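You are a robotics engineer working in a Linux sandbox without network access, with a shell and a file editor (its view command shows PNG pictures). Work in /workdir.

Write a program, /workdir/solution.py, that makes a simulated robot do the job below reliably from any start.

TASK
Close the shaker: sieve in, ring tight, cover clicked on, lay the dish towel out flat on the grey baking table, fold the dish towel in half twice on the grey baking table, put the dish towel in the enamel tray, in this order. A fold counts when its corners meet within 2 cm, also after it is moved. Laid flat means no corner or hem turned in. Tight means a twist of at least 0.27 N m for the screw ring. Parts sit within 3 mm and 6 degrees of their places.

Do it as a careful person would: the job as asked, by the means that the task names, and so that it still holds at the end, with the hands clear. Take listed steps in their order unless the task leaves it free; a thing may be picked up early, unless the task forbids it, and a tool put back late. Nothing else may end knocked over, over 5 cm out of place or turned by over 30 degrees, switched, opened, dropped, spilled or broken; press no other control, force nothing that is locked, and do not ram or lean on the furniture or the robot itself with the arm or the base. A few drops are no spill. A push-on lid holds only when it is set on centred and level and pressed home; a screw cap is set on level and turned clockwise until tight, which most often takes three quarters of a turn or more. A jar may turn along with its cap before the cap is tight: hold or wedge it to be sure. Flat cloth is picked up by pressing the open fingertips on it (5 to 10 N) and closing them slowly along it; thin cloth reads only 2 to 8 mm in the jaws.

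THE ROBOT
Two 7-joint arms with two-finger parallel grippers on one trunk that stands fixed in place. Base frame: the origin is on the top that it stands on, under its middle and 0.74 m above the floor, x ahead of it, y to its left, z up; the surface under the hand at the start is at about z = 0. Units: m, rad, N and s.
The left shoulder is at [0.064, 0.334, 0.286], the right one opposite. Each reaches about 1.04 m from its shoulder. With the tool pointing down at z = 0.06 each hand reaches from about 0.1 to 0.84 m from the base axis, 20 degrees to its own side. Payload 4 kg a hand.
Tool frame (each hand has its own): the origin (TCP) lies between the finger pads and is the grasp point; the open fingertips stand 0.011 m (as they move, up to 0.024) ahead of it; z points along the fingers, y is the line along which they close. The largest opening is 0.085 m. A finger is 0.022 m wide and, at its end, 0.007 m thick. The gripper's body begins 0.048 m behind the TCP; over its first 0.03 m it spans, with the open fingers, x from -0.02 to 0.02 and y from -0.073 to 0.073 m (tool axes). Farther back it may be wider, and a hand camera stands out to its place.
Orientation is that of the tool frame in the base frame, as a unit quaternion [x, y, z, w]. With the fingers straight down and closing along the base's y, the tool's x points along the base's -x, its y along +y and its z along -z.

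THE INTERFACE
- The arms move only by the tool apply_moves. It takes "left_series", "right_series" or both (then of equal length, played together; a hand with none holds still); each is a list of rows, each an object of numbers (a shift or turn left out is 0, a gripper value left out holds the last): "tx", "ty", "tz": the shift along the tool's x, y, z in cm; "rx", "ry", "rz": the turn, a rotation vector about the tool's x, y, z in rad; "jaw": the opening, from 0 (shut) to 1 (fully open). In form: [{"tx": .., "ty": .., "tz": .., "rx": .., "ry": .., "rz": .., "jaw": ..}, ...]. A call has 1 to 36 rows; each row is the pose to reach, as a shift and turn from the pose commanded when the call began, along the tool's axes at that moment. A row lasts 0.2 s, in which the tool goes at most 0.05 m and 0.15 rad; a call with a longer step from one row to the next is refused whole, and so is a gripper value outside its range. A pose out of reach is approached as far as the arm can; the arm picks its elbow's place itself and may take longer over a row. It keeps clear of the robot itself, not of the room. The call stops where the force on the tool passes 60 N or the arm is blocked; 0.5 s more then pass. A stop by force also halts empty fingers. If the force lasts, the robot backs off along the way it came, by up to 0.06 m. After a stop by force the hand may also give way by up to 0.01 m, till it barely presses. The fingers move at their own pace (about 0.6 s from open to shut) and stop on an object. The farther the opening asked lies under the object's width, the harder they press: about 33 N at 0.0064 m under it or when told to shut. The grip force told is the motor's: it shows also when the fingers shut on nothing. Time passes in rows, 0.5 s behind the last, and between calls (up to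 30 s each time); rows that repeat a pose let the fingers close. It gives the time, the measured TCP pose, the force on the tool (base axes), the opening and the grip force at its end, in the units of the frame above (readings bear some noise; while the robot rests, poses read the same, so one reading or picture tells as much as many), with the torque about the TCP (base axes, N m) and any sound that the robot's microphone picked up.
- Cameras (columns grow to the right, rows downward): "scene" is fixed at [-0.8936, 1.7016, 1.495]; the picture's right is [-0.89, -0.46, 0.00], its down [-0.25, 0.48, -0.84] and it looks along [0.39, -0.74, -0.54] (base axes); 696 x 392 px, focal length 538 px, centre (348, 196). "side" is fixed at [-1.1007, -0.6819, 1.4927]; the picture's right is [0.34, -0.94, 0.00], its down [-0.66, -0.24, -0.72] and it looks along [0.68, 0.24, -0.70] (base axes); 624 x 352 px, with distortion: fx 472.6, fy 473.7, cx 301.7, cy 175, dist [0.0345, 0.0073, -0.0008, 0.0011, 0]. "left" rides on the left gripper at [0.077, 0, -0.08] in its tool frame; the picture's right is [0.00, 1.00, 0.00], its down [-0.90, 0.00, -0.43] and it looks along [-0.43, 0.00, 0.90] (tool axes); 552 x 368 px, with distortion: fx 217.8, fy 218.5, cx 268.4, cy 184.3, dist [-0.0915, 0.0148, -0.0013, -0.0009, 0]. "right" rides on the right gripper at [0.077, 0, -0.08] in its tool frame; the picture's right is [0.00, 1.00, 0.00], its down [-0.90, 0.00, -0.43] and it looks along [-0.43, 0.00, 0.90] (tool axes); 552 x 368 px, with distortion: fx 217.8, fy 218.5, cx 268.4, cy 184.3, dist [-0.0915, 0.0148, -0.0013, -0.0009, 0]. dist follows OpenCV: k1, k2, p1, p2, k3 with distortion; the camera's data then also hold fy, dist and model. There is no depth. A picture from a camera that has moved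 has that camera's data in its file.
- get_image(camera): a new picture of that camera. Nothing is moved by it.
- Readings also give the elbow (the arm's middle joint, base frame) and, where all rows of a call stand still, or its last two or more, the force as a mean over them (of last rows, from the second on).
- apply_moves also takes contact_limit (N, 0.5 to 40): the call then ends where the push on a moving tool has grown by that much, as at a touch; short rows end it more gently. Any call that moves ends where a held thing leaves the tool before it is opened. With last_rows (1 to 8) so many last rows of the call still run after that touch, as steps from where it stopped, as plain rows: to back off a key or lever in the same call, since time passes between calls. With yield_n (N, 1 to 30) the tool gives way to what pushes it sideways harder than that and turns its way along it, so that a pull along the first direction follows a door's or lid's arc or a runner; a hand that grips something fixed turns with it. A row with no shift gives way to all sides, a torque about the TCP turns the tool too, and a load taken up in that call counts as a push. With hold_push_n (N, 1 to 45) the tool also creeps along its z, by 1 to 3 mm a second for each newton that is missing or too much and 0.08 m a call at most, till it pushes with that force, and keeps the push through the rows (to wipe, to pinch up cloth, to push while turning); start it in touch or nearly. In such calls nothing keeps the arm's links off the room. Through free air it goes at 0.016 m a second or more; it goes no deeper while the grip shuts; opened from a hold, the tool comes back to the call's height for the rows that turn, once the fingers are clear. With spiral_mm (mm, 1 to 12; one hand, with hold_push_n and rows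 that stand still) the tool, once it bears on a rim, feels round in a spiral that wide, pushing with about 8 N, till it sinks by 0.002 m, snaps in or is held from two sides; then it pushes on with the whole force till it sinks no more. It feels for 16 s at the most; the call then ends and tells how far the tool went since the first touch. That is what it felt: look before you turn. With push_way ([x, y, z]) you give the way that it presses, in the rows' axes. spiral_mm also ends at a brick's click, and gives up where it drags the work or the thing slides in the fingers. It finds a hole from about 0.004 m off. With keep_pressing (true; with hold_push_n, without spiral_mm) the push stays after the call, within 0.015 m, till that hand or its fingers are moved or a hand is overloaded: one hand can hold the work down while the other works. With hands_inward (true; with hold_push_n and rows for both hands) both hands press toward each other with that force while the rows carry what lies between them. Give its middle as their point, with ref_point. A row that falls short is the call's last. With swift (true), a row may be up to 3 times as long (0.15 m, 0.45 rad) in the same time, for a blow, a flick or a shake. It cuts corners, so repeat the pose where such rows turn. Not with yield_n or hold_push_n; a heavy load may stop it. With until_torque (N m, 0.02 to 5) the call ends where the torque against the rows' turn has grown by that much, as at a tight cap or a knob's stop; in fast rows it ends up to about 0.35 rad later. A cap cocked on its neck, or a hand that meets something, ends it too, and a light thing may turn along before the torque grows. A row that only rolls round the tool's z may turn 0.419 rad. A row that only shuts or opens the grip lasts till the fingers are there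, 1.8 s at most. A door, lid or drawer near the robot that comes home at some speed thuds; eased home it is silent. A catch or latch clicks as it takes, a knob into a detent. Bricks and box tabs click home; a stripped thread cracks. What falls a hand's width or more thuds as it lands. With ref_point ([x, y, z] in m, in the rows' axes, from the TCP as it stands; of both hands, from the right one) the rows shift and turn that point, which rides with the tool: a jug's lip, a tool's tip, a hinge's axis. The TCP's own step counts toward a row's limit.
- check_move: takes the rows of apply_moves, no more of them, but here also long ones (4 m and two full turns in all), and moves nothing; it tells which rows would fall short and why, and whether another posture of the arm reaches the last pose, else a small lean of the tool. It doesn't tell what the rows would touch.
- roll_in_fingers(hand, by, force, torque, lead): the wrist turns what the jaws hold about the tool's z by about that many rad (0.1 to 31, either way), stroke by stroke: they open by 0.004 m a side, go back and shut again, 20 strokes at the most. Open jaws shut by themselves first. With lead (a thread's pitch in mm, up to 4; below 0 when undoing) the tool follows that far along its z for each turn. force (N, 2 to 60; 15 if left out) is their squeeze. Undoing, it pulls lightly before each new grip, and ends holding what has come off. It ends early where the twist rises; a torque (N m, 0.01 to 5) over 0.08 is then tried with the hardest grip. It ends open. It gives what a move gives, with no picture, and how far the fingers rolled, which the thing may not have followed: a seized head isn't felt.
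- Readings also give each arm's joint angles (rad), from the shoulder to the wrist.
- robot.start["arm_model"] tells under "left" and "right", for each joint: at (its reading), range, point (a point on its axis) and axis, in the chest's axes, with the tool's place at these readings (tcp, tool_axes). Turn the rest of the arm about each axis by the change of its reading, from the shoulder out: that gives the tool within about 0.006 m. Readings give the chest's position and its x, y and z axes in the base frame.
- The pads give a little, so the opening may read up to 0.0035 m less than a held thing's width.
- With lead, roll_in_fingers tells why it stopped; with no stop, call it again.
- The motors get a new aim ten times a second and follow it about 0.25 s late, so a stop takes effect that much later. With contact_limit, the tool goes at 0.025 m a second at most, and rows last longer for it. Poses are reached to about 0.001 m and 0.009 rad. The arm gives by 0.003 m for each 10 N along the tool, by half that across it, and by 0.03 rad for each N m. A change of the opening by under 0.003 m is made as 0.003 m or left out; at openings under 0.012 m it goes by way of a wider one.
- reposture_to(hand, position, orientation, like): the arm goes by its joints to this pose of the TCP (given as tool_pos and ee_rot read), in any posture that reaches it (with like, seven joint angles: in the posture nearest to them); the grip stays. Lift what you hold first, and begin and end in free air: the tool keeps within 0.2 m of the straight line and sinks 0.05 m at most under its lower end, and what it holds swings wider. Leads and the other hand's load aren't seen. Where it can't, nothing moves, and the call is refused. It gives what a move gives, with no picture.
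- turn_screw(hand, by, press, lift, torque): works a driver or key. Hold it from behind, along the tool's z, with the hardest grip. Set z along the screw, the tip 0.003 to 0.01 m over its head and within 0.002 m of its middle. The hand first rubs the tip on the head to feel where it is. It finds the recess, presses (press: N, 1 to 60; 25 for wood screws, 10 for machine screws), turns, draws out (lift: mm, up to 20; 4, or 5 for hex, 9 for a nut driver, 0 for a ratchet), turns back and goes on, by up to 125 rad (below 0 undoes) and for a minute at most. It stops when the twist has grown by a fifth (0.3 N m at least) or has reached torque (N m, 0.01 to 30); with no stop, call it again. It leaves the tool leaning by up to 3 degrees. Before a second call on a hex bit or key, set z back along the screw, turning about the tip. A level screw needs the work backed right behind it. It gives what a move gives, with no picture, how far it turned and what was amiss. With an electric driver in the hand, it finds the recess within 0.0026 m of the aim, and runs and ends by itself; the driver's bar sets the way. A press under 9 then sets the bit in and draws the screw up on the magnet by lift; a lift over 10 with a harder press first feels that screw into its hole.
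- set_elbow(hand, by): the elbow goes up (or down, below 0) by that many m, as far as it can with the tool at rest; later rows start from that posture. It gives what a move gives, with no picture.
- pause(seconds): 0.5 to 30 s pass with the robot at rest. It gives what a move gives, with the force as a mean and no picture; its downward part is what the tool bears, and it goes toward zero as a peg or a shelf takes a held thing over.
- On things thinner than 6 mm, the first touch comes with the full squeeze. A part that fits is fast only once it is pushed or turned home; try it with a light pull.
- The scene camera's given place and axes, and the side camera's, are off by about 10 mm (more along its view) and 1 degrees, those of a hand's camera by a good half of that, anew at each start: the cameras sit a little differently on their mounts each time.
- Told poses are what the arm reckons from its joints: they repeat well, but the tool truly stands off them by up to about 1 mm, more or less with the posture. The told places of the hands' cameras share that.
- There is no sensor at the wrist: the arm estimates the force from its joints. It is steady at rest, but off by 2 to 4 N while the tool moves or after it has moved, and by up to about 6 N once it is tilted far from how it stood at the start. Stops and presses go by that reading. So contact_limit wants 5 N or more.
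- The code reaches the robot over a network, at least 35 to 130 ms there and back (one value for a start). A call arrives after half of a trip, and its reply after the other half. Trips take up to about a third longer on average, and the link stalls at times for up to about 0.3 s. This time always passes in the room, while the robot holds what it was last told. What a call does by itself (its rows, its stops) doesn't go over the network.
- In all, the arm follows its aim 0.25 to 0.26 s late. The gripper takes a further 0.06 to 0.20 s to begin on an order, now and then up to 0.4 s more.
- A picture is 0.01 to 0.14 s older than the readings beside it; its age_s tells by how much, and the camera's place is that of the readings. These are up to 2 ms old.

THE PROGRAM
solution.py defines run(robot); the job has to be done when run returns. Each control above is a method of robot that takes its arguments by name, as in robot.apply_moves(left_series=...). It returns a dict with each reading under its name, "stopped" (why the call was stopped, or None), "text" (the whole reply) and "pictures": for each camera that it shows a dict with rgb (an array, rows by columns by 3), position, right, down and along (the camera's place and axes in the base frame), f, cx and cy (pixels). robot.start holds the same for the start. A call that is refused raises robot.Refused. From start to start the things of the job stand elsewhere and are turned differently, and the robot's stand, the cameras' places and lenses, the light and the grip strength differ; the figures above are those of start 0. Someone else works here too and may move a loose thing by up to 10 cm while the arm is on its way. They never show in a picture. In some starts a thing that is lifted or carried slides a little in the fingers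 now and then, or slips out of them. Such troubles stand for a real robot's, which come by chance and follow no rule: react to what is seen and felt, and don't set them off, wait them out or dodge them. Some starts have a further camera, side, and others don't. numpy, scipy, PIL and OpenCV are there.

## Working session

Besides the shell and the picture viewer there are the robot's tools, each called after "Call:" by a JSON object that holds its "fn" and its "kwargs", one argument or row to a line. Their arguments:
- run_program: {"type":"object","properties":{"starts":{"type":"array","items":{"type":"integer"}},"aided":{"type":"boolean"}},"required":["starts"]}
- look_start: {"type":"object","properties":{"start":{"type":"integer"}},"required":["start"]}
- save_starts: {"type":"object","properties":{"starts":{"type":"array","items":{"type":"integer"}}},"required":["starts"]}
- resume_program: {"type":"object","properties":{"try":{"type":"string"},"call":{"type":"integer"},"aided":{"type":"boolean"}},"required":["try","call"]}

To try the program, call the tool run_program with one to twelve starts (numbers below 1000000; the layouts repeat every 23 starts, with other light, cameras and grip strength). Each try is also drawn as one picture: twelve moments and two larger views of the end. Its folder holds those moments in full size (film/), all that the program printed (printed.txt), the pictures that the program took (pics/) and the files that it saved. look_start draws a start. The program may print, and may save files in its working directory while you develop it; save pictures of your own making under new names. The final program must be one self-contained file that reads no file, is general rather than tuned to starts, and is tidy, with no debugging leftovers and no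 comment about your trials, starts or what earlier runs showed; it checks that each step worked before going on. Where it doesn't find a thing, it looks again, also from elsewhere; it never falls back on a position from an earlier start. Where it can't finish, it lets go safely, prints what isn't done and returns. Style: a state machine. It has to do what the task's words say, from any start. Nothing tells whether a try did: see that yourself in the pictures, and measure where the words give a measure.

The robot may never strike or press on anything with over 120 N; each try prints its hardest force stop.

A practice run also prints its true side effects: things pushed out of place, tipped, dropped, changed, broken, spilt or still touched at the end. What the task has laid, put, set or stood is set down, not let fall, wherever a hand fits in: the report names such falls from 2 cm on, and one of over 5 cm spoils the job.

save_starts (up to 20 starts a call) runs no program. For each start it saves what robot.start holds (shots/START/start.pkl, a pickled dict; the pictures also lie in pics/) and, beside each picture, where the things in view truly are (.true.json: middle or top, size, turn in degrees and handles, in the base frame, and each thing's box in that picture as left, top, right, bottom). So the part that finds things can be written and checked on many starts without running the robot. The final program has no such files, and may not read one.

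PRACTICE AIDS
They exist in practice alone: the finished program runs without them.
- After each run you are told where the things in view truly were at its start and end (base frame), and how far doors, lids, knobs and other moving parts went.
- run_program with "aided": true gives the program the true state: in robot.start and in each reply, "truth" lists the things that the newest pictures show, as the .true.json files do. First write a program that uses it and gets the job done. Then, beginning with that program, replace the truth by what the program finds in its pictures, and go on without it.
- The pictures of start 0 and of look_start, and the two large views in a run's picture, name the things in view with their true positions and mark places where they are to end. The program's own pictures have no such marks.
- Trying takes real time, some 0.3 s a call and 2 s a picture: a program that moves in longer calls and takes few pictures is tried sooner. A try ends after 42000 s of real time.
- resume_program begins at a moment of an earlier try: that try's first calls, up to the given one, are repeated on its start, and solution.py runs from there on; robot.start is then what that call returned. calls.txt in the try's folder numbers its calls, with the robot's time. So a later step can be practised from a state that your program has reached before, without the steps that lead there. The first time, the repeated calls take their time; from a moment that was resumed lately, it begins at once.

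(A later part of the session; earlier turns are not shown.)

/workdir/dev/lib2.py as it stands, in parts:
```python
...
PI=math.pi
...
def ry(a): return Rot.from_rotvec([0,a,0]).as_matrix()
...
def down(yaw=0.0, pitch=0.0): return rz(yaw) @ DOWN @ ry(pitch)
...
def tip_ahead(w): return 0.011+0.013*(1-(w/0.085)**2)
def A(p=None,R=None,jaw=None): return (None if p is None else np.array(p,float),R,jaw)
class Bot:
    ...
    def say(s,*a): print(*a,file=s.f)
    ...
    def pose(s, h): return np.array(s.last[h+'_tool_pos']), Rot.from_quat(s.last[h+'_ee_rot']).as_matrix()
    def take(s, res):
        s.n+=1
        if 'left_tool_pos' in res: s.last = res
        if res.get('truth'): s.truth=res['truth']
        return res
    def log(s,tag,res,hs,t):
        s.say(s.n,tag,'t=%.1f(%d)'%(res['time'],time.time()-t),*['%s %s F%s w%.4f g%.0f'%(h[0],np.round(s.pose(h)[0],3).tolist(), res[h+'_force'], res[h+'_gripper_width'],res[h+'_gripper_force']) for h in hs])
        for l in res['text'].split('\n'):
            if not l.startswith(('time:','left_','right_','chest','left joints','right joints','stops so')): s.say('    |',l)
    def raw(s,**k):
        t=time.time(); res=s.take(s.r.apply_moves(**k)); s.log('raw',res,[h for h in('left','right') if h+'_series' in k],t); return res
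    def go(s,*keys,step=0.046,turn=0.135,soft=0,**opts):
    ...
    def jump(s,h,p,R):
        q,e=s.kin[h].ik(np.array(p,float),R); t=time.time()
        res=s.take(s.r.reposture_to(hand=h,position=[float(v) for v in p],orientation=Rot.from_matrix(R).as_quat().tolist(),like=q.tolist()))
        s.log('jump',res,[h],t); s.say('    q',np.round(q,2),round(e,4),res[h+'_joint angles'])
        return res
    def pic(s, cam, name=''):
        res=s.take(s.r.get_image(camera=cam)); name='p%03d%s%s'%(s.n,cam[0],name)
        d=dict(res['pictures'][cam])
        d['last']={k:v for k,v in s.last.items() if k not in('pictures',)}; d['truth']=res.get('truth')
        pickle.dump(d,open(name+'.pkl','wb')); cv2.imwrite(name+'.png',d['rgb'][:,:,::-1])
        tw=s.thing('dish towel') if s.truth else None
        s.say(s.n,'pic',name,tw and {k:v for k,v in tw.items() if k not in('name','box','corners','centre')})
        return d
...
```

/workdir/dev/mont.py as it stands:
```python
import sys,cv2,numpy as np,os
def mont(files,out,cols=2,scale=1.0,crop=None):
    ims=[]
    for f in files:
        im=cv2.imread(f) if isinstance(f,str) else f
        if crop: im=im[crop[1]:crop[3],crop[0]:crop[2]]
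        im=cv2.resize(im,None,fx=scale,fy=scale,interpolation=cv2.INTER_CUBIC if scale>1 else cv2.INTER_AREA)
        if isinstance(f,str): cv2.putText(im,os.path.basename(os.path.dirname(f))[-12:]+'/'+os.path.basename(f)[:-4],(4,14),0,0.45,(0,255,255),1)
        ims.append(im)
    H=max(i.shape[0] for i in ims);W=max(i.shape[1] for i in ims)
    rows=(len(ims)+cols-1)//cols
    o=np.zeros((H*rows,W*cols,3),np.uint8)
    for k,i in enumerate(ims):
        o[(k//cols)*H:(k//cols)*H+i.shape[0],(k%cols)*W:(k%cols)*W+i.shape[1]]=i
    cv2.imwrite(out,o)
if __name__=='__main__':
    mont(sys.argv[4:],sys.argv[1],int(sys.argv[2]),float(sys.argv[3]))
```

View /workdir/v/m.png

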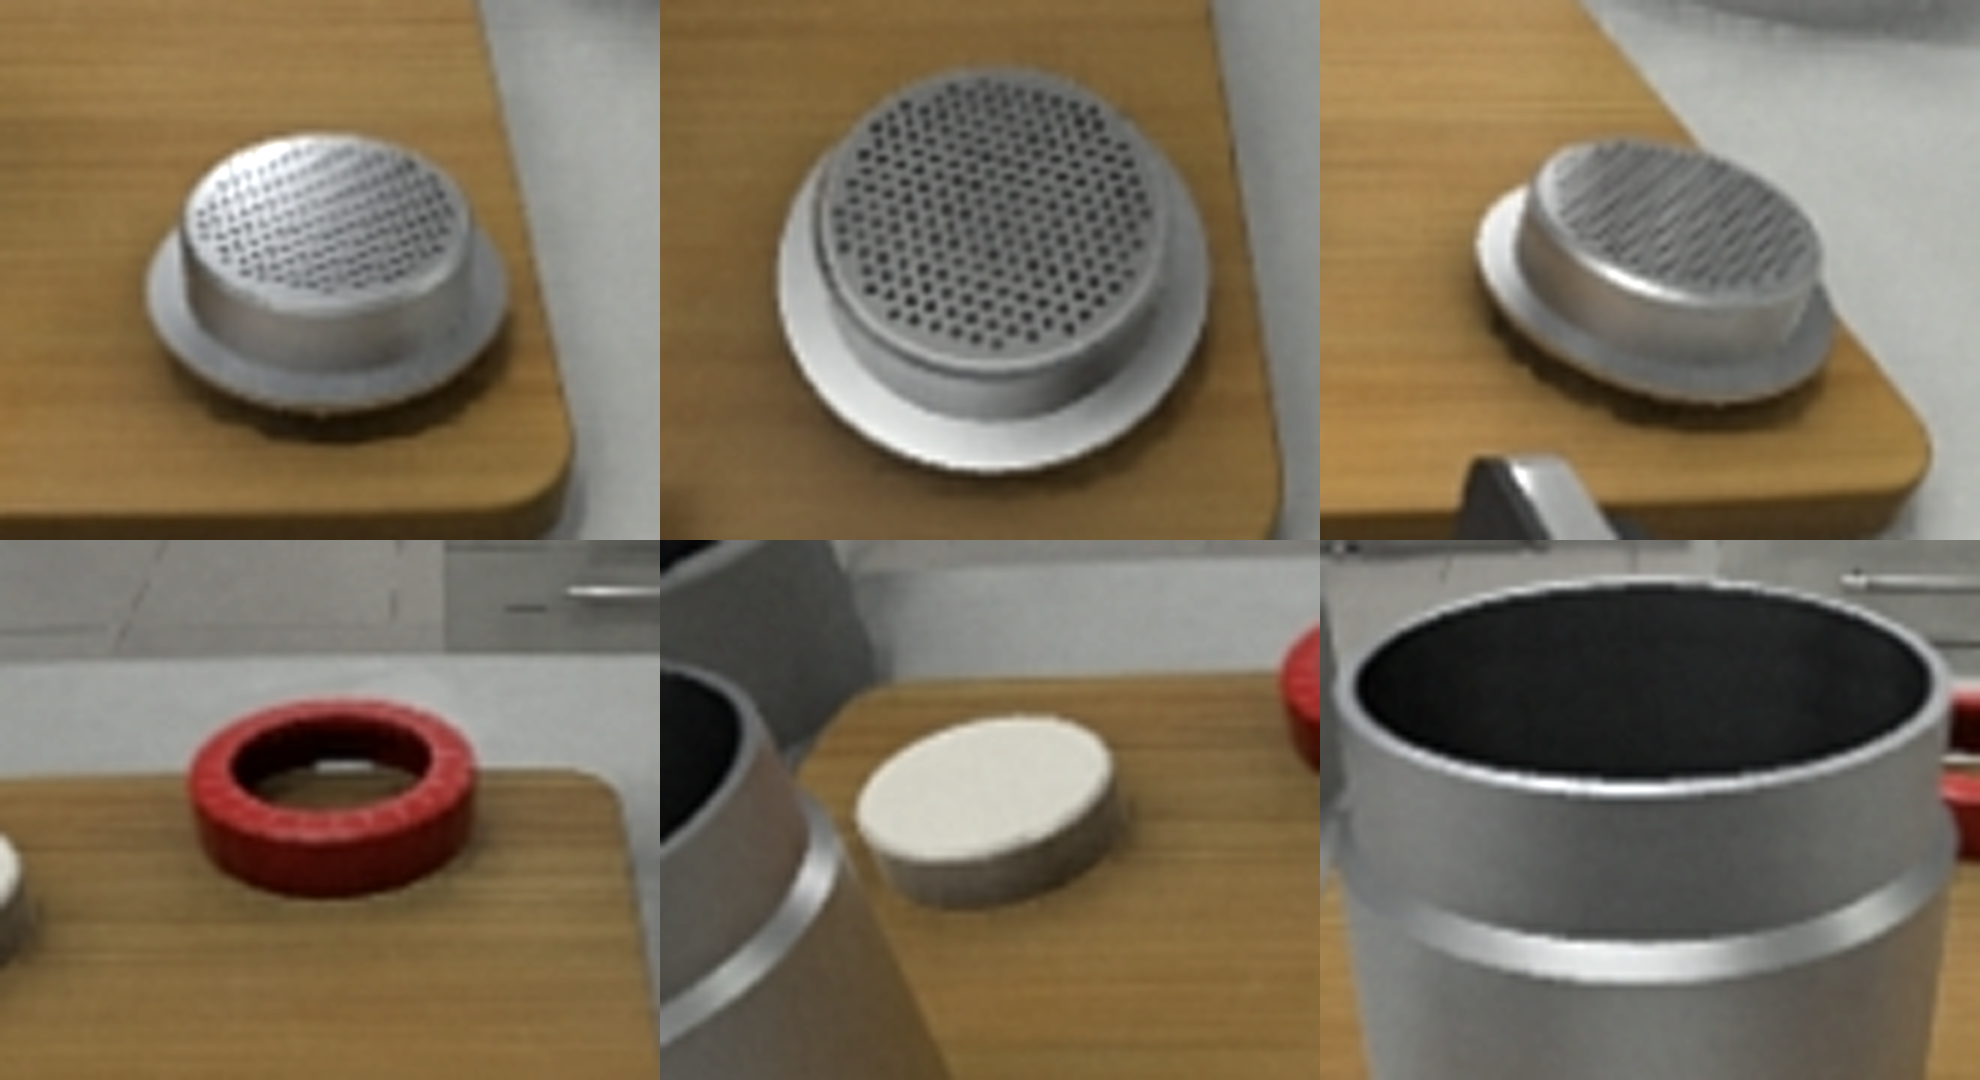

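```bash
cd /workdir; cat > dev/t.py <<'E'
Z=np.array([0,0,1.])
def tcp_for(foot,R,w,pitch):
    "foot: point on the part's axis at the height of the lowest pad corner"
    x0=-0.006*min(1,pitch/0.3); n=R@ry(-pitch)@[0,0,-1]
    return foot+n*(x0+0.011)*math.sin(pitch)-R@[x0,0,tip_ahead(w)]
def show(b,tag):
    b.pic('right',tag); b.say('   ',[(t['name'],t['centre'],t['tilt'],t['yaw']) for t in b.truth if t['name'] in('sieve top','screw ring','dust cover','shaker can')])
def run(robot):
    b=Bot(robot); P=0.44
    b.jump('left',[0.42,0.16,0.08],down(0,1.4))
    b.jump('right',[0.25,0.10,0.17],down(1.4*PI,P)); show(b,'over')
    can=np.array([0.195,0.125,0.097])
    def pick(xy,z,w,yaw):
        R=down(yaw,P); p=tcp_for(np.array([*xy,z]),R,w,P)
        b.go({'right':A([p[0],p[1],0.15],R,min(1,(w+0.022)/0.085))}); show(b,'above')
        b.go({'right':A(p)}); show(b,'down')
        b.go({'right':A(jaw=(w+0.004)/0.085)},{'right':A(jaw=(w-0.004)/0.085),'rows':2}); show(b,'held')
        b.go({'right':A([p[0],p[1],0.16])}); show(b,'up')
    def put(z,w,yaw,push):
        R=down(yaw,P); p=tcp_for(np.array([can[0],can[1],z]),R,w,P)
        b.go({'right':A([p[0],p[1],0.16],R)},{'right':A(p)}); show(b,'hover'); b.pic('left','hover')
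        b.say('target',p)
        b.go({'right':A(p-Z*0.025)},step=0.003,contact_limit=push); show(b,'touch'); b.pic('left','touch')
        b.go({'right':A(jaw=(w+0.012)/0.085),'rows':2},{'right':A(b.pose('right')[0]+Z*0.04)}); show(b,'left'); b.pic('left','left')
    pick((0.218,0.227),0.0205,0.040,1.5*PI)
    b.go({'left':A([0.30,0.125,0.06])})
    put(0.097+0.0085+0.004,0.040,1.25*PI,6)
    pick((0.04,0.197),0.014,0.061,1.5*PI)
    put(0.111+0.002+0.003,0.061,1.25*PI,6)
E
cat dev/lib2.py dev/t.py > solution.py
```

```text
(no output)
```

Call:
{"fn": "run_program", "kwargs": {
  "starts": [0],
  "aided": true
}}

```text
start 0: the program crashed; ended at 0 s after 1 calls; force stops 0; side effects: none; picture: runs/024_start0/film.png
truly, at the start (base frame, m): sieve top middle [0.218, 0.227, 0.022], turned -108.0 degrees; screw ring middle [0.04, 0.197, 0.02], turned 28.0 degrees; dust cover middle [0.08, 0.115, 0.019], turned -90.0 degrees; dish towel middle [0.241, -0.214, 0.027], its own corners [[0.339, -0.291, 0.001], [0.203, -0.223, 0.001], [0.115, -0.237, 0.003], [0.339, -0.244, 0.043]], 16% lying open; grey baking table top [0.33, -0.23, 0.0], turned 90.0 degrees; towel tray top [0.156, -0.574, 0.004], turned -103.0 degrees; enamel tray middle [0.156, -0.574, 0.014], turned -103.0 degrees
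truly, at the end (base frame, m): sieve top middle [0.218, 0.227, 0.022], turned -108.0 degrees; screw ring middle [0.04, 0.197, 0.02], turned 28.0 degrees; dust cover middle [0.08, 0.115, 0.019], turned -90.0 degrees; dish towel middle [0.241, -0.214, 0.027], its own corners [[0.339, -0.291, 0.001], [0.203, -0.223, 0.001], [0.115, -0.237, 0.003], [0.339, -0.244, 0.043]], 16% lying open; grey baking table top [0.33, -0.23, 0.0], turned 90.0 degrees; towel tray top [0.156, -0.574, 0.004], turned -103.0 degrees; enamel tray middle [0.156, -0.574, 0.014], turned -103.0 degrees
Traceback (most recent call last):
  File "solution.py", line 166, in run
    b.jump('left',[0.42,0.16,0.08],down(0,1.4))
    ~~~~~~^^^^^^^^^^^^^^^^^^^^^^^^^^^^^^^^^^^^^
  File "solution.py", line 111, in jump
    res=s.take(s.r.reposture_to(hand=h,position=[float(v) for v in p],orientation=Rot.from_matrix(R).as_quat().tolist(),like=q.tolist()))
               ~~~~~~~~~~~~~~~~^^^^^^^^^^^^^^^^^^^^^^^^^^^^^^^^^^^^^^^^^^^^^^^^^^^^^^^^^^^^^^^^^^^^^^^^^^^^^^^^^^^^^^^^^^^^^^^^^^^^^^^^^
Refused: it found no way there; nothing moved
```

```bash
cd /workdir; cut -c1-260 runs/024_start0/log.txt | sed 's/{.top_z.*//' ; tail -5 runs/024_start0/printed.txt; python3 dev/mont.py v/m.png 4 0.9 runs/024_start0/p0*.png
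```

```text
           ~~~~~~~~~~~~^^
Refused: it found no way there; nothing moved[ WARN:0@0.012] global loadsave.cpp:275 findDecoder imread_('runs/024_start0/p0*.png'): can't open/read file: check file path/integrity
Traceback (most recent call last):
  File "/workdir/dev/mont.py", line 17, in <module>
    mont(sys.argv[4:],sys.argv[1],int(sys.argv[2]),float(sys.argv[3]))
    ~~~~^^^^^^^^^^^^^^^^^^^^^^^^^^^^^^^^^^^^^^^^^^^^^^^^^^^^^^^^^^^^^^
  File "/workdir/dev/mont.py", line 7, in mont
    im=cv2.resize(im,None,fx=scale,fy=scale,interpolation=cv2.INTER_CUBIC if scale>1 else cv2.INTER_AREA)
cv2.error: OpenCV(4.12.0) /io/opencv/modules/imgproc/src/resize.cpp:4208: error: (-215:Assertion failed) !ssize.empty() in function 'resize'
```

View /workdir/v/m.png

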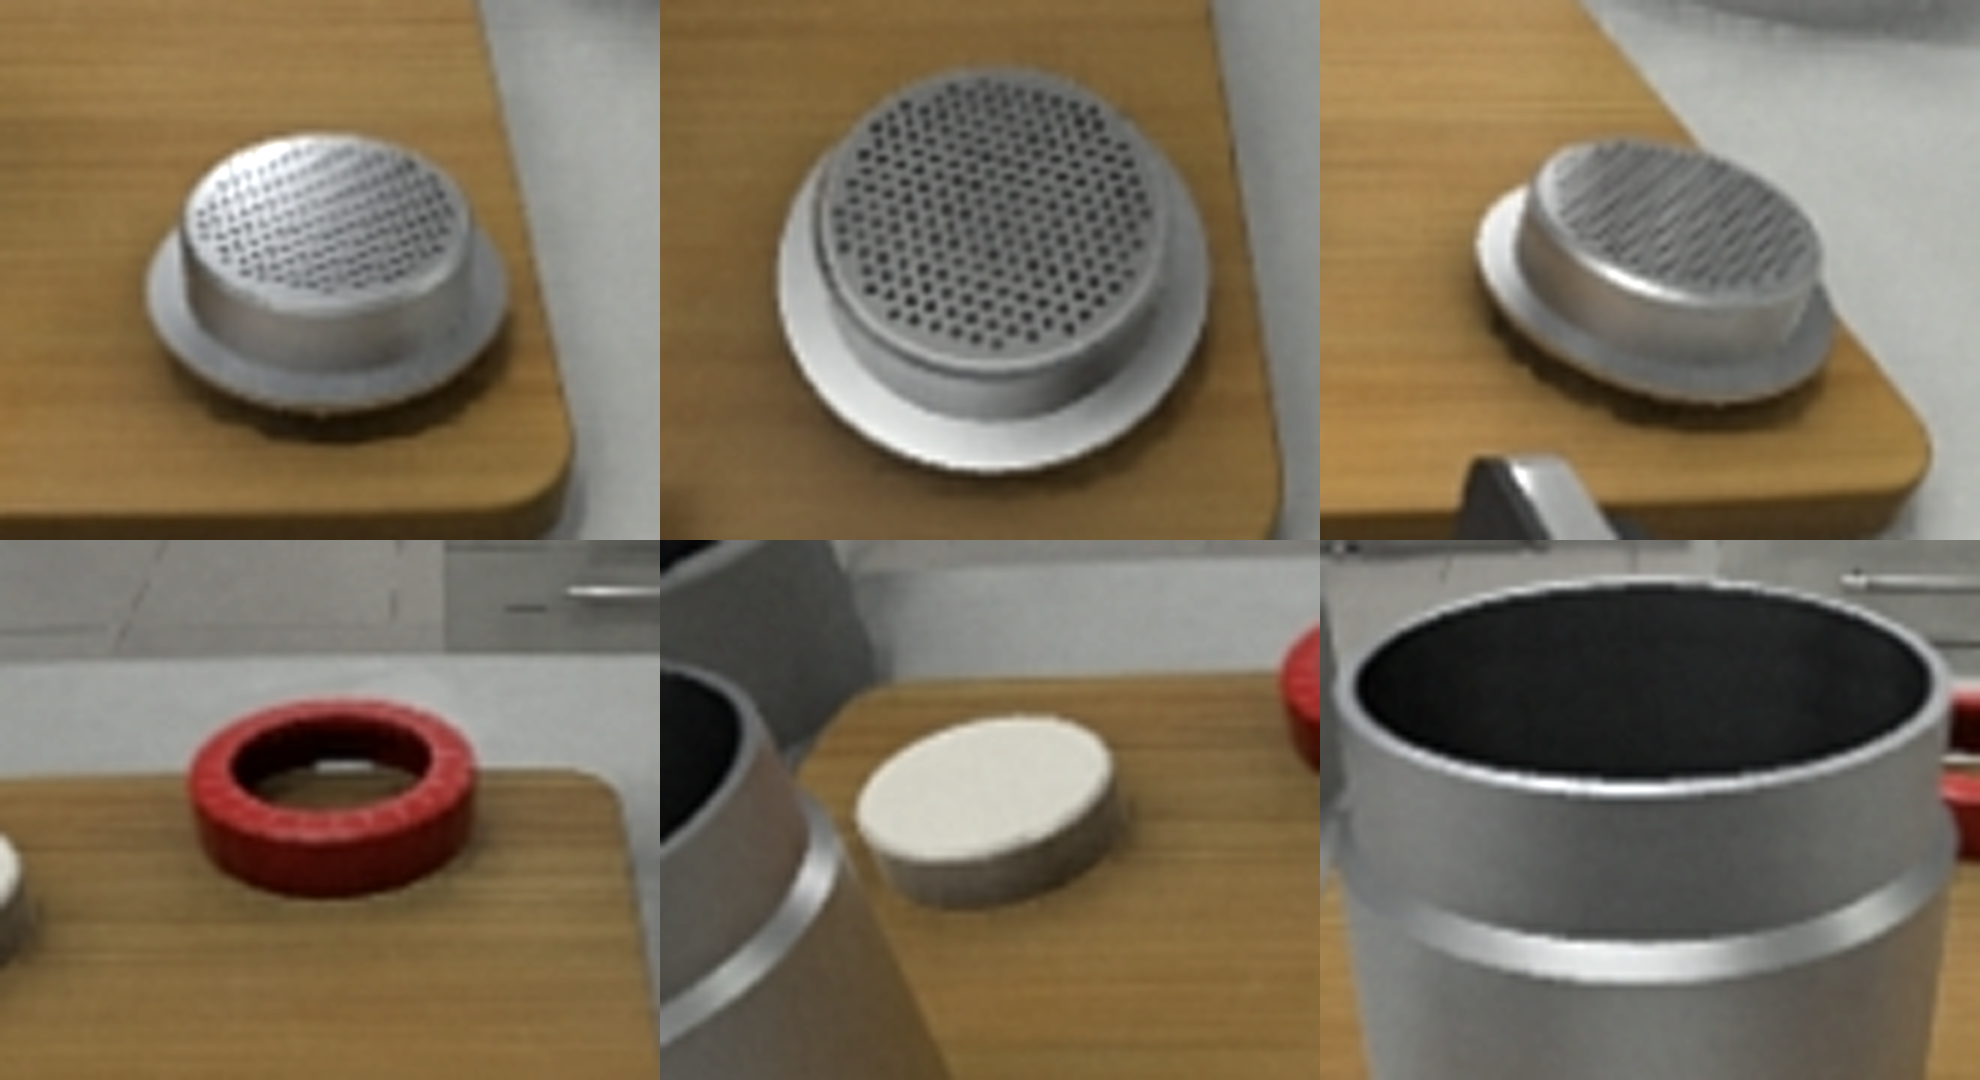

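```bash
cd /workdir; sed -i "s/b.jump('left',\[0.42,0.16,0.08\],down(0,1.4))/b.jump('left',[0.36,0.14,0.12],down(0,1.3))/" dev/t.py; cat dev/lib2.py dev/t.py > solution.py
```

```text
(no output)
```

Call:
{"fn": "run_program", "kwargs": {
  "starts": [0],
  "aided": true
}}

```text
start 0: the program ran to its end; ended at 41 s after 38 calls; force stops 0; side effects: none; picture: runs/025_start0/film.png
truly, at the start (base frame, m): sieve top middle [0.218, 0.227, 0.022], turned -108.0 degrees; screw ring middle [0.04, 0.197, 0.02], turned 28.0 degrees; dust cover middle [0.08, 0.115, 0.019], turned -90.0 degrees; dish towel middle [0.241, -0.214, 0.027], its own corners [[0.339, -0.291, 0.001], [0.203, -0.223, 0.001], [0.115, -0.237, 0.003], [0.339, -0.244, 0.043]], 16% lying open; grey baking table top [0.33, -0.23, 0.0], turned 90.0 degrees; towel tray top [0.156, -0.574, 0.004], turned -103.0 degrees; enamel tray middle [0.156, -0.574, 0.014], turned -103.0 degrees
truly, at the end (base frame, m): sieve top middle [0.196, 0.125, 0.101], turned -152.0 degrees; screw ring middle [0.196, 0.125, 0.099], turned -16.0 degrees; dust cover middle [0.08, 0.115, 0.019], turned -90.0 degrees; dish towel middle [0.241, -0.214, 0.027], its own corners [[0.339, -0.291, 0.001], [0.203, -0.223, 0.001], [0.115, -0.237, 0.003], [0.339, -0.244, 0.043]], 16% lying open; grey baking table top [0.33, -0.23, 0.0], turned 90.0 degrees; towel tray top [0.156, -0.574, 0.004], turned -103.0 degrees; shaker can middle [0.196, 0.125, 0.055], turned -89.0 degrees; small drying board middle [0.135, 0.16, 0.006], turned -90.0 degrees
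```

```bash
cd /workdir; cut -c1-260 runs/025_start0/log.txt | sed 's/{.top_z.*//' ; tail -5 runs/025_start0/printed.txt; python3 dev/mont.py v/m.png 4 0.9 runs/025_start0/p0*.png
```

```text
1 jump t=2.9(5) l [0.36, 0.14, 0.119] F[0.5, -0.3, -0.3] w0.0851 g0
    q [ 0.03  1.35 -0.66  1.08  0.    1.99  2.48] 0.0036 [0.031, 1.367, -0.681, 1.061, 0.017, 2.012, 2.464]
2 jump t=11.7(13) r [0.25, 0.1, 0.17] F[-0.5, 0.9, 0.3] w0.0851 g0
    q [ 1.1   0.32 -0.01  2.1  -0.2   0.29  0.32] 0.0 [1.056, 0.321, -0.065, 2.096, -0.154, 0.295, 0.281]
3 pic p003rover 
    [('sieve top', [0.218, 0.227, 0.022], 0, -108.0), ('screw ring', [0.04, 0.197, 0.02], 0, 28.0), ('dust cover', [0.08, 0.115, 0.019], 0, -90.0), ('shaker can', [0.195, 0.125, 0.055], 0, -90.0)]
4 go t=13.4(3) r [0.218, 0.224, 0.15] F[-1.3, 0.5, 0.3] w0.0624 g0
5 pic p005rabove 
    [('sieve top', [0.218, 0.227, 0.022], 0, -108.0), ('screw ring', [0.04, 0.197, 0.02], 0, 28.0), ('dust cover', [0.08, 0.115, 0.019], 0, -90.0), ('shaker can', [0.195, 0.125, 0.055], 0, -90.0)]
6 go t=15.1(3) r [0.218, 0.223, 0.044] F[-1.6, 0.6, 0.8] w0.0621 g0
7 pic p007rdown 
    [('sieve top', [0.218, 0.227, 0.022], 0, -108.0), ('screw ring', [0.04, 0.197, 0.02], 0, 28.0), ('dust cover', [0.08, 0.115, 0.019], 0, -90.0), ('shaker can', [0.195, 0.125, 0.055], 0, -90.0)]
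8 go t=16.5(3) r [0.218, 0.223, 0.045] F[-1.2, 1.2, 1.2] w0.0400 g18
9 pic p009rheld 
    [('sieve top', [0.218, 0.227, 0.022], 0, -107.0), ('screw ring', [0.04, 0.197, 0.02], 0, 28.0), ('dust cover', [0.08, 0.115, 0.019], 0, -90.0), ('shaker can', [0.195, 0.125, 0.055], 0, -90.0)]
10 go t=18.1(4) r [0.218, 0.223, 0.161] F[-1.3, 0.3, -0.3] w0.0400 g18
11 pic p011rup 
    [('sieve top', [0.218, 0.228, 0.138], 0, -107.0), ('screw ring', [0.04, 0.197, 0.02], 0, 28.0), ('dust cover', [0.08, 0.115, 0.019], 0, -90.0), ('shaker can', [0.195, 0.125, 0.055], 0, -90.0)]
12 go t=19.1(2) l [0.3, 0.125, 0.06] F[1.5, 0.8, 0.1] w0.0851 g0
13 go t=21.2(5) r [0.193, 0.123, 0.133] F[-1.5, 0.9, 0.5] w0.0400 g18
14 pic p014rhover 
    [('sieve top', [0.195, 0.125, 0.11], 0, -152.0), ('screw ring', [0.04, 0.197, 0.02], 0, 28.0), ('dust cover', [0.08, 0.115, 0.019], 0, -90.0), ('shaker can', [0.195, 0.125, 0.055], 0, -90.0)]
15 pic p015lhover 
target [0.19247718 0.12247718 0.13329469]
16 go t=23.3(6) r [0.193, 0.124, 0.124] F[-1.3, 0.0, 2.0] w0.0400 g18
    | stopped in row 7 (right hand): the force on the tool changed by as much as was asked; the commanded pose now lies on the row's line, as far along as the tool got
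17 pic p017rtouch 
    [('sieve top', [0.196, 0.126, 0.101], 0, -152.0), ('screw ring', [0.04, 0.197, 0.02], 0, 28.0), ('dust cover', [0.08, 0.115, 0.019], 0, -90.0), ('shaker can', [0.195, 0.125, 0.055], 0, -90.0)]
18 pic p018ltouch 
19 go t=25.0(4) r [0.192, 0.123, 0.164] F[-1.1, 1.9, 0.4] w0.0520 g0
20 pic p020rleft 
    [('sieve top', [0.195, 0.126, 0.101], 0, -152.0), ('screw ring', [0.04, 0.197, 0.02], 0, 28.0), ('dust cover', [0.08, 0.115, 0.019], 0, -90.0), ('shaker can', [0.195, 0.125, 0.055], 0, -90.0)]
21 pic p021lleft 
22 go t=27.3(7) r [0.04, 0.195, 0.15] F[-0.2, 0.8, -0.8] w0.0829 g0
23 pic p023rabove 
    [('sieve top', [0.195, 0.126, 0.101], 0, -152.0), ('screw ring', [0.04, 0.197, 0.02], 0, 28.0), ('dust cover', [0.08, 0.115, 0.019], 0, -90.0), ('shaker can', [0.195, 0.125, 0.055], 0, -90.0)]
24 go t=29.0(2) r [0.041, 0.195, 0.034] F[-0.8, 1.3, 0.2] w0.0829 g0
25 pic p025rdown 
    [('sieve top', [0.195, 0.126, 0.101], 0, -152.0), ('screw ring', [0.04, 0.197, 0.02], 0, 28.0), ('dust cover', [0.08, 0.115, 0.019], 0, -90.0), ('shaker can', [0.195, 0.125, 0.055], 0, -90.0)]
26 go t=30.8(4) r [0.041, 0.195, 0.034] F[-0.7, 1.2, 0.2] w0.0608 g19
27 pic p027rheld 
    [('sieve top', [0.195, 0.126, 0.101], 0, -152.0), ('screw ring', [0.041, 0.197, 0.02], 0, 28.0), ('dust cover', [0.08, 0.115, 0.019], 0, -90.0), ('shaker can', [0.195, 0.125, 0.055], 0, -90.0)]
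28 go t=32.5(4) r [0.04, 0.196, 0.161] F[-1.2, 1.3, 0.4] w0.0608 g19
29 pic p029rup 
    [('sieve top', [0.195, 0.126, 0.101], 0, -152.0), ('screw ring', [0.039, 0.198, 0.145], 0, 28.0), ('dust cover', [0.08, 0.115, 0.019], 0, -90.0), ('shaker can', [0.195, 0.125, 0.055], 0, -90.0)]
30 go t=35.4(8) r [0.194, 0.125, 0.137] F[-1.3, 0.9, 1.9] w0.0608 g19
31 pic p031rhover 
    [('sieve top', [0.195, 0.126, 0.101], 0, -152.0), ('screw ring', [0.195, 0.126, 0.122], 0, -17.0), ('dust cover', [0.08, 0.115, 0.019], 0, -90.0), ('shaker can', [0.195, 0.125, 0.055], 0, -90.0)]
32 pic p032lhover 
target [0.1936266  0.1236266  0.13634186]
33 go t=38.3(10) r [0.194, 0.124, 0.114] F[-0.3, -0.9, 5.4] w0.0608 g19
34 pic p034rtouch 
    [('sieve top', [0.196, 0.126, 0.101], 0, -152.0), ('screw ring', [0.196, 0.125, 0.099], 0, -17.0), ('dust cover', [0.08, 0.115, 0.019], 0, -90.0), ('shaker can', [0.196, 0.125, 0.055], 0, -90.0)]
35 pic p035ltouch 
36 go t=41.0(7) r [0.194, 0.123, 0.151] F[-0.8, 0.7, -0.7] w0.0733 g0
37 pic p037rleft 
    [('sieve top', [0.196, 0.125, 0.101], 0, -152.0), ('screw ring', [0.196, 0.125, 0.099], 0, -16.0), ('dust cover', [0.08, 0.115, 0.019], 0, -90.0), ('shaker can', [0.196, 0.125, 0.055], 0, -89.0)]
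38 pic p038lleft 
```

View /workdir/v/m.png

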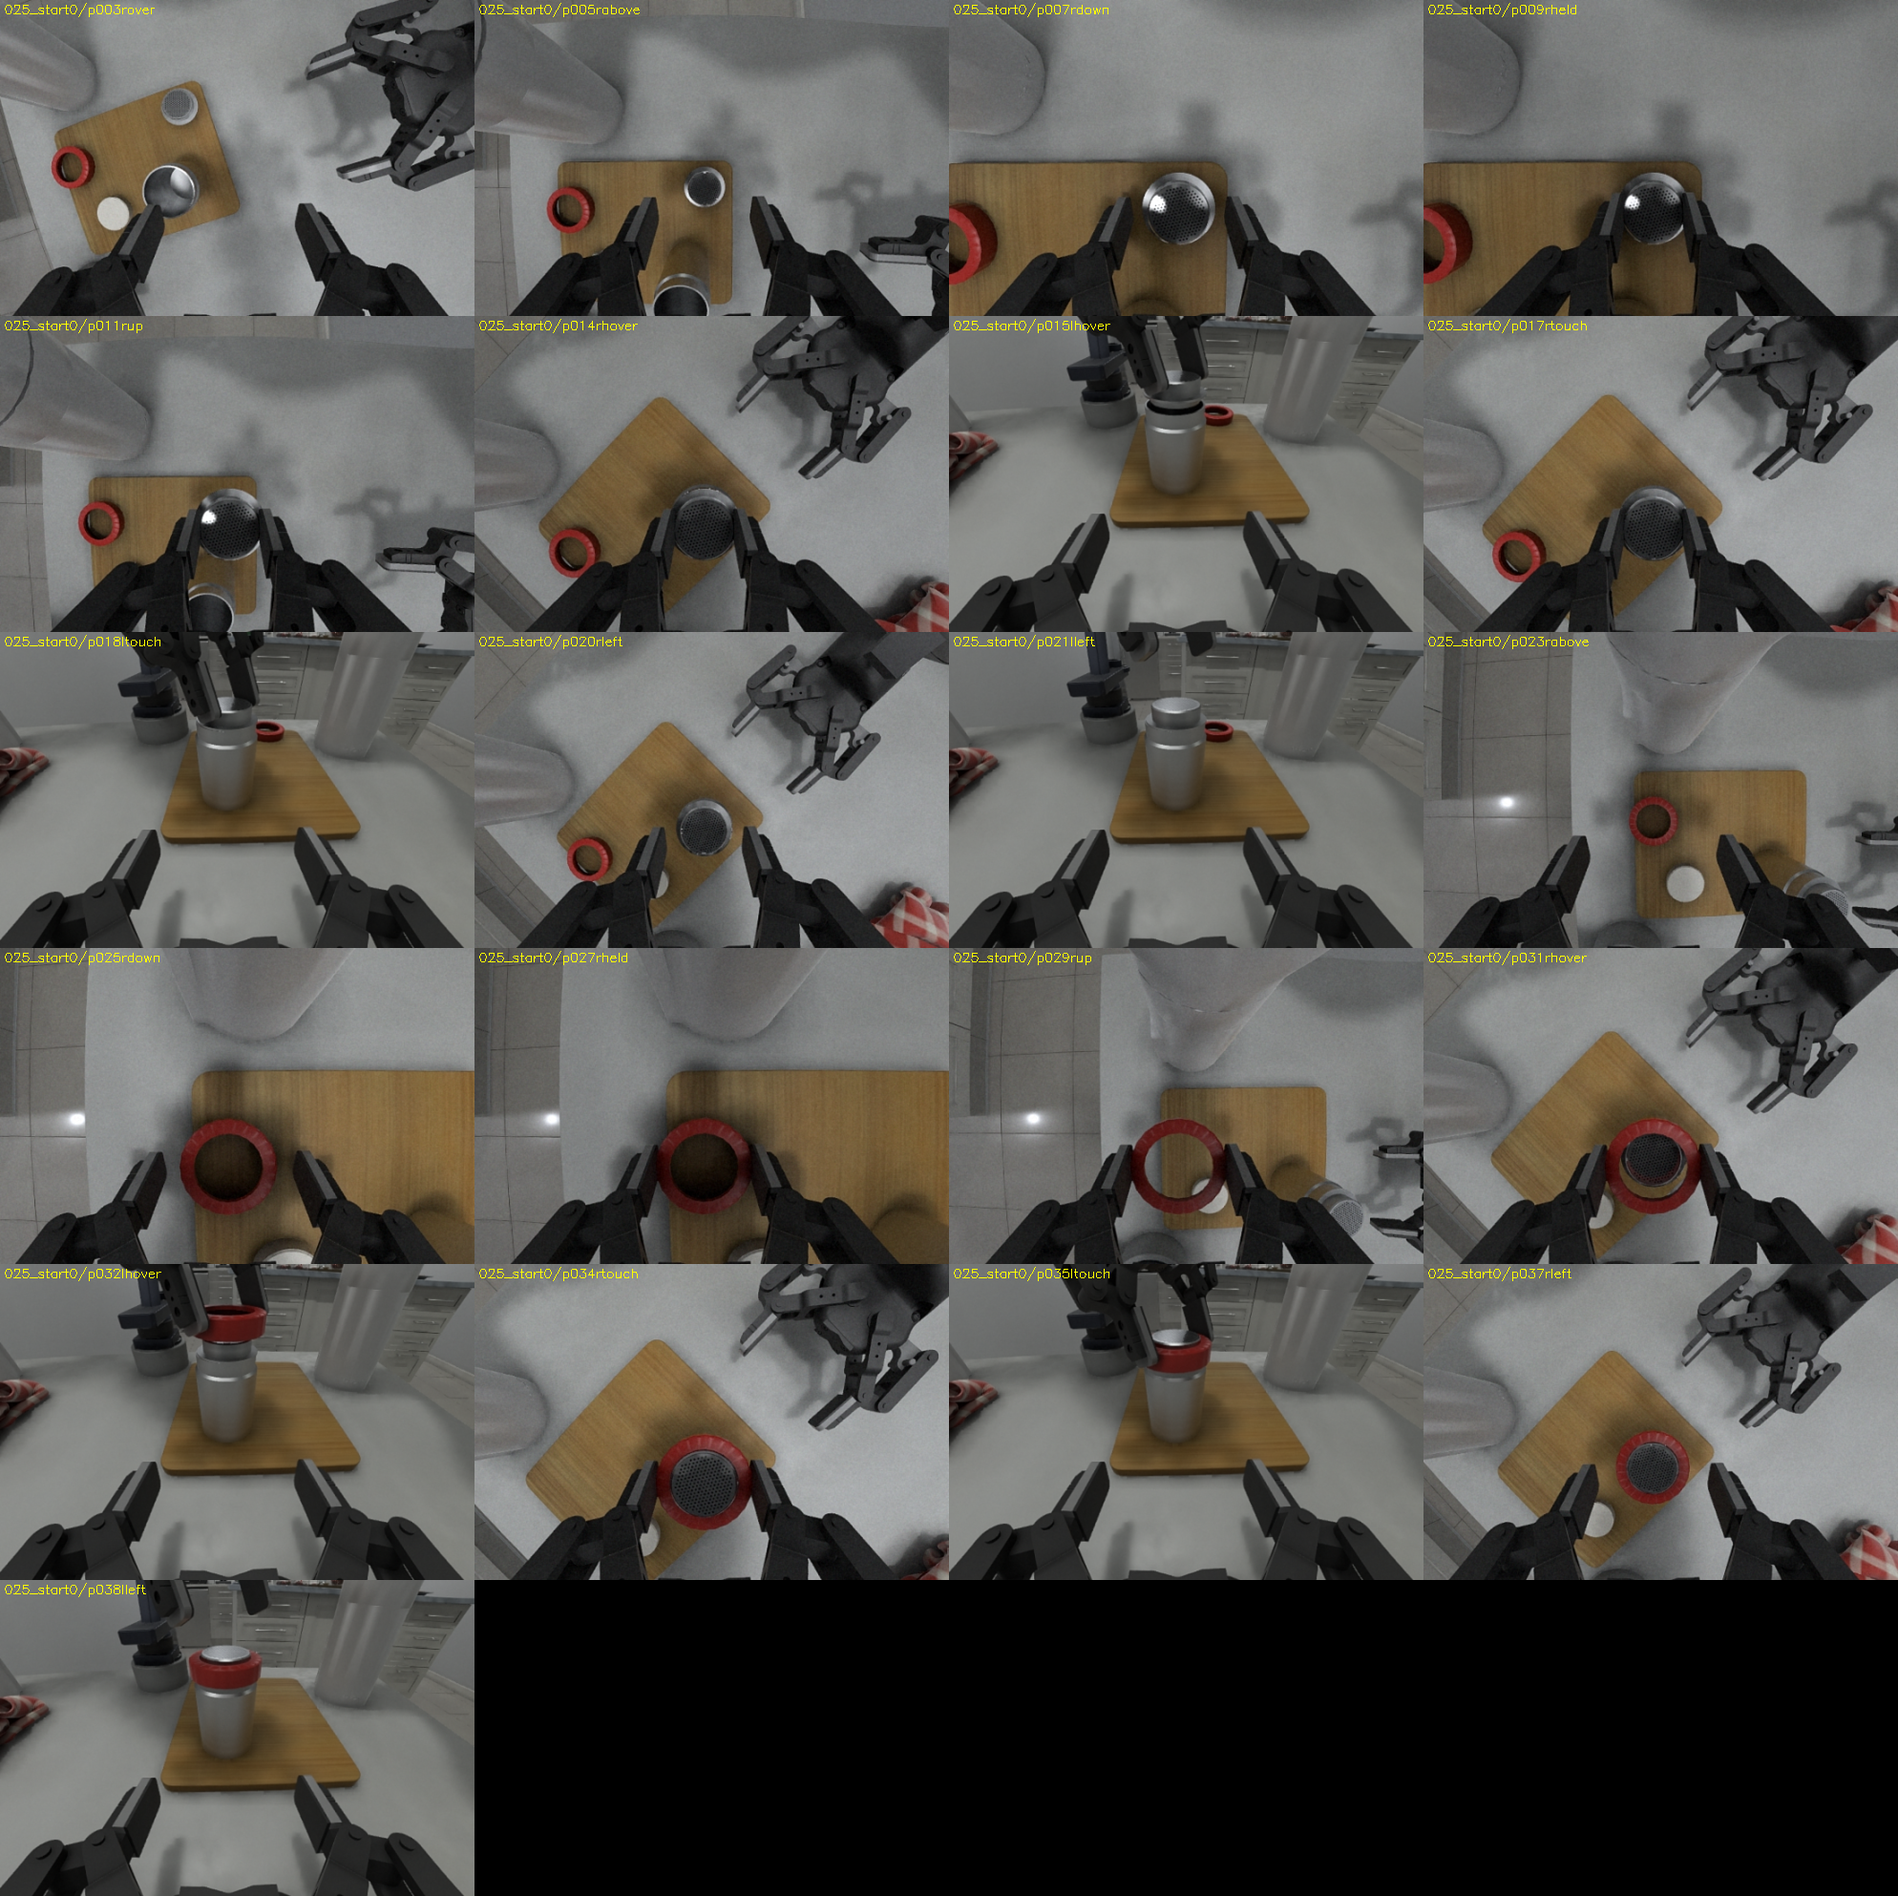

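```bash
cd /workdir; python3 - <<'E'
s=open('dev/t.py').read()
i=s.index("    b.jump('left'"); j=s.index("    can=np.array"); k=s.index("    pick((0.218")
s=s[:i]+s[j:k]+'''    can=np.array([0.196,0.125,0.097])
    b.go({'left':A([0.26,0.125,0.045],down(0,1.4)),'right':A([0.196,0.125,0.16],down(PI),0.9)},{'left':A([0.199,0.125,0.043])})
    b.go({'left':A(jaw=0.7)},{'left':A(jaw=0.55),'rows':2}); show(b,'hold')
    b.go({'right':A([0.196,0.125,0.0935+tip_ahead(0.061)])}); show(b,'level')
    for i in range(2):
        t=time.time(); res=b.take(robot.roll_in_fingers(hand='right',by=9,force=20,torque=0.4,lead=3)); b.log('roll',res,['left','right'],t); b.say(res['right_moment'],res['left_moment'],res['right_joint angles']); show(b,'rolled'); b.pic('left')
    b.go({'right':A([0.196,0.125,0.17],jaw=1),'left':A(jaw=1),'rows':3},{'left':A([0.30,0.125,0.06])})
    pick((0.08,0.115),0.0145,0.049,1.5*PI)
    put(0.111+0.0025+0.003,0.049,1.25*PI,6)
'''
open('dev/t.py','w').write(s)
E
cat dev/lib2.py dev/t.py > solution.py
```

```text
(no output)
```

Call:
{"fn": "resume_program", "kwargs": {
  "try": "runs/025_start0",
  "call": 38,
  "aided": true
}}

```text
start 0: the program ran to its end; ended at 121 s after 29 calls; force stops 0; side effects: none; picture: runs/026_start0/film.png
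truly, at the start (base frame, m): sieve top middle [0.218, 0.227, 0.022], turned -108.0 degrees; screw ring middle [0.04, 0.197, 0.02], turned 28.0 degrees; dust cover middle [0.08, 0.115, 0.019], turned -90.0 degrees; dish towel middle [0.241, -0.214, 0.027], its own corners [[0.339, -0.291, 0.001], [0.203, -0.223, 0.001], [0.115, -0.237, 0.003], [0.339, -0.244, 0.043]], 16% lying open; grey baking table top [0.33, -0.23, 0.0], turned 90.0 degrees; towel tray top [0.156, -0.574, 0.004], turned -103.0 degrees; enamel tray middle [0.156, -0.574, 0.014], turned -103.0 degrees
truly, at the end (base frame, m): sieve top middle [0.196, 0.125, 0.1], turned -152.0 degrees; screw ring middle [0.196, 0.125, 0.094], turned 162.0 degrees; dust cover middle [0.197, 0.125, 0.115], turned -135.0 degrees; dish towel middle [0.241, -0.214, 0.027], its own corners [[0.339, -0.291, 0.001], [0.203, -0.223, 0.001], [0.115, -0.237, 0.003], [0.339, -0.244, 0.043]], 16% lying open; grey baking table top [0.33, -0.23, 0.0], turned 90.0 degrees; towel tray top [0.156, -0.574, 0.004], turned -103.0 degrees; shaker can middle [0.196, 0.125, 0.055], turned -90.0 degrees; small drying board middle [0.135, 0.16, 0.006], turned -90.0 degrees
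```

```bash
cd /workdir; cut -c1-360 runs/026_start0/log.txt | grep -v ' pic ' ; tail -5 runs/026_start0/printed.txt; python3 dev/mont.py v/m.png 4 0.9 runs/026_start0/p0*.png
```

```text
1 go t=43.7(5) l [0.199, 0.125, 0.044] F[-0.4, -0.6, 0.4] w0.0851 g0 r [0.196, 0.125, 0.161] F[-1.1, -0.1, 2.2] w0.0771 g0
2 go t=46.2(6) l [0.199, 0.125, 0.044] F[-0.8, -0.5, 0.1] w0.0557 g32
    [('sieve top', [0.196, 0.126, 0.101], 0, -152.0), ('screw ring', [0.196, 0.125, 0.099], 0, -17.0), ('dust cover', [0.08, 0.115, 0.019], 0, -90.0), ('shaker can', [0.196, 0.125, 0.055], 0, -90.0)]
4 go t=47.2(4) r [0.196, 0.125, 0.11] F[-0.8, 0.8, 0.6] w0.0771 g0
    [('sieve top', [0.196, 0.126, 0.101], 0, -152.0), ('screw ring', [0.196, 0.125, 0.099], 0, -17.0), ('dust cover', [0.08, 0.115, 0.019], 0, -90.0), ('shaker can', [0.196, 0.125, 0.055], 0, -90.0)]
6 roll t=91.8(299) l [0.199, 0.125, 0.044] F[0.6, 1.1, 0.3] w0.0557 g32 r [0.196, 0.126, 0.107] F[-0.5, 0.4, 0.9] w0.0755 g0
    | fingers rolled: 9.006
    | strokes: 4
[-0.07, -0.04, -0.07] [0.05, -0.13, 0.33] [1.344, 0.616, 0.106, 1.696, -0.093, 0.833, -0.773]
    [('sieve top', [0.196, 0.126, 0.101], 0, -152.0), ('screw ring', [0.196, 0.126, 0.095], 0, -172.0), ('dust cover', [0.08, 0.115, 0.019], 0, -90.0), ('shaker can', [0.196, 0.126, 0.055], 0, -90.0)]
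9 roll t=104.2(52) l [0.199, 0.125, 0.044] F[0.7, -0.7, -0.8] w0.0557 g32 r [0.196, 0.126, 0.107] F[-0.2, 0.4, 0.9] w0.0752 g0
    | fingers rolled: 0.384
    | strokes: 2
    | stopped: the twist at the wrist rose to the torque asked for
[-0.05, 0.03, 0.13] [0.17, 0.02, 0.07] [1.433, 0.62, 0.241, 1.705, -0.194, 0.836, -1.203]
    [('sieve top', [0.196, 0.126, 0.101], 0, -152.0), ('screw ring', [0.196, 0.125, 0.094], 0, 162.0), ('dust cover', [0.08, 0.115, 0.019], 0, -90.0), ('shaker can', [0.196, 0.125, 0.055], 0, -90.0)]
12 go t=106.5(3) l [0.3, 0.125, 0.059] F[0.6, -0.3, -1.4] w0.0851 g0 r [0.196, 0.125, 0.17] F[-0.4, -0.4, 0.9] w0.0851 g0
13 go t=110.0(4) r [0.08, 0.112, 0.15] F[-0.1, 0.0, -0.4] w0.0712 g0
    [('sieve top', [0.196, 0.126, 0.1], 0, -152.0), ('screw ring', [0.196, 0.125, 0.094], 0, 162.0), ('dust cover', [0.08, 0.115, 0.019], 0, -90.0), ('shaker can', [0.196, 0.125, 0.055], 0, -90.0)]
15 go t=111.8(2) r [0.08, 0.112, 0.037] F[-0.5, 0.6, 0.3] w0.0712 g0
    [('sieve top', [0.196, 0.126, 0.1], 0, -152.0), ('screw ring', [0.196, 0.125, 0.094], 0, 162.0), ('dust cover', [0.08, 0.115, 0.019], 0, -90.0), ('shaker can', [0.196, 0.125, 0.055], 0, -90.0)]
17 go t=113.4(3) r [0.08, 0.112, 0.037] F[-0.7, 0.7, 0.5] w0.0488 g18
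    [('sieve top', [0.196, 0.126, 0.1], 0, -152.0), ('screw ring', [0.196, 0.125, 0.094], 0, 162.0), ('dust cover', [0.08, 0.115, 0.019], 0, -90.0), ('shaker can', [0.196, 0.125, 0.055], 0, -90.0)]
19 go t=115.2(3) r [0.08, 0.112, 0.16] F[-1.3, 0.7, 0.9] w0.0488 g19
    [('sieve top', [0.196, 0.126, 0.1], 0, -152.0), ('screw ring', [0.196, 0.125, 0.094], 0, 162.0), ('dust cover', [0.08, 0.116, 0.142], 0, -90.0), ('shaker can', [0.196, 0.125, 0.055], 0, -90.0)]
21 go t=117.4(4) r [0.194, 0.123, 0.138] F[-1.9, 1.2, 1.2] w0.0488 g19
    [('sieve top', [0.196, 0.126, 0.1], 0, -152.0), ('screw ring', [0.196, 0.125, 0.094], 0, 162.0), ('dust cover', [0.196, 0.125, 0.119], 0, -135.0), ('shaker can', [0.196, 0.125, 0.055], 0, -90.0)]
target [0.19391126 0.12291126 0.13899072]
24 go t=119.3(4) r [0.194, 0.123, 0.133] F[-2.0, 1.7, 2.2] w0.0488 g18
    | stopped in row 6 (right hand): the force on the tool changed by as much as was asked; the commanded pose now lies on the row's line, as far along as the tool got
    [('sieve top', [0.196, 0.125, 0.101], 0, -152.0), ('screw ring', [0.196, 0.125, 0.094], 0, 162.0), ('dust cover', [0.196, 0.125, 0.115], 0, -135.0), ('shaker can', [0.196, 0.125, 0.055], 0, -90.0)]
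27 go t=120.9(3) r [0.193, 0.123, 0.174] F[-2.0, 1.5, -0.6] w0.0611 g0
    [('sieve top', [0.196, 0.125, 0.1], 0, -152.0), ('screw ring', [0.196, 0.125, 0.094], 0, 162.0), ('dust cover', [0.197, 0.125, 0.115], 0, -135.0), ('shaker can', [0.196, 0.125, 0.055], 0, -90.0)]
```

```bash
cd /workdir; python3 - <<'E'
s=open('dev/t.py').read()
i=s.index("    b.go({'left':A([0.26,0.125")
s=s[:i]+'''    b.go({'right':A([0.196,0.125,0.16],down(1.25*PI),0.2)},{'right':A([0.196,0.125,0.149])}); show(b,'over')
    b.go({'right':A([0.196,0.125,0.125])},step=0.003,contact_limit=5); show(b,'touch')
    for f in (10,20,30,42):
        b.raw(right_series=[{}]*5,hold_push_n=f); show(b,'p%d'%f); b.pic('left')
    b.go({'right':A([0.196,0.125,0.16],down(1.25*PI,P),1)}); show(b,'end'); b.pic('left')
'''
open('dev/t.py','w').write(s)
E
cat dev/lib2.py dev/t.py > solution.py
```

```text
(no output)
```

Call:
{"fn": "resume_program", "kwargs": {
  "try": "runs/026_start0",
  "call": 67,
  "aided": true
}}

```text
start 0: the program ran to its end; ended at 134 s after 19 calls; force stops 0; side effects: none; picture: runs/027_start0/film.png
truly, at the start (base frame, m): sieve top middle [0.218, 0.227, 0.022], turned -108.0 degrees; screw ring middle [0.04, 0.197, 0.02], turned 28.0 degrees; dust cover middle [0.08, 0.115, 0.019], turned -90.0 degrees; dish towel middle [0.241, -0.214, 0.027], its own corners [[0.339, -0.291, 0.001], [0.203, -0.223, 0.001], [0.115, -0.237, 0.003], [0.339, -0.244, 0.043]], 16% lying open; grey baking table top [0.33, -0.23, 0.0], turned 90.0 degrees; towel tray top [0.156, -0.574, 0.004], turned -103.0 degrees; enamel tray middle [0.156, -0.574, 0.014], turned -103.0 degrees
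truly, at the end (base frame, m): sieve top middle [0.195, 0.128, 0.101], turned -152.0 degrees; screw ring middle [0.195, 0.128, 0.094], turned 162.0 degrees; dust cover middle [0.195, 0.128, 0.108], turned -135.0 degrees; dish towel middle [0.241, -0.214, 0.027], its own corners [[0.339, -0.291, 0.001], [0.203, -0.223, 0.001], [0.115, -0.237, 0.003], [0.339, -0.244, 0.043]], 16% lying open; grey baking table top [0.33, -0.23, 0.0], turned 90.0 degrees; towel tray top [0.156, -0.574, 0.004], turned -103.0 degrees; shaker can middle [0.195, 0.128, 0.055], turned -90.0 degrees; small drying board middle [0.135, 0.16, 0.006], turned -90.0 degrees
```

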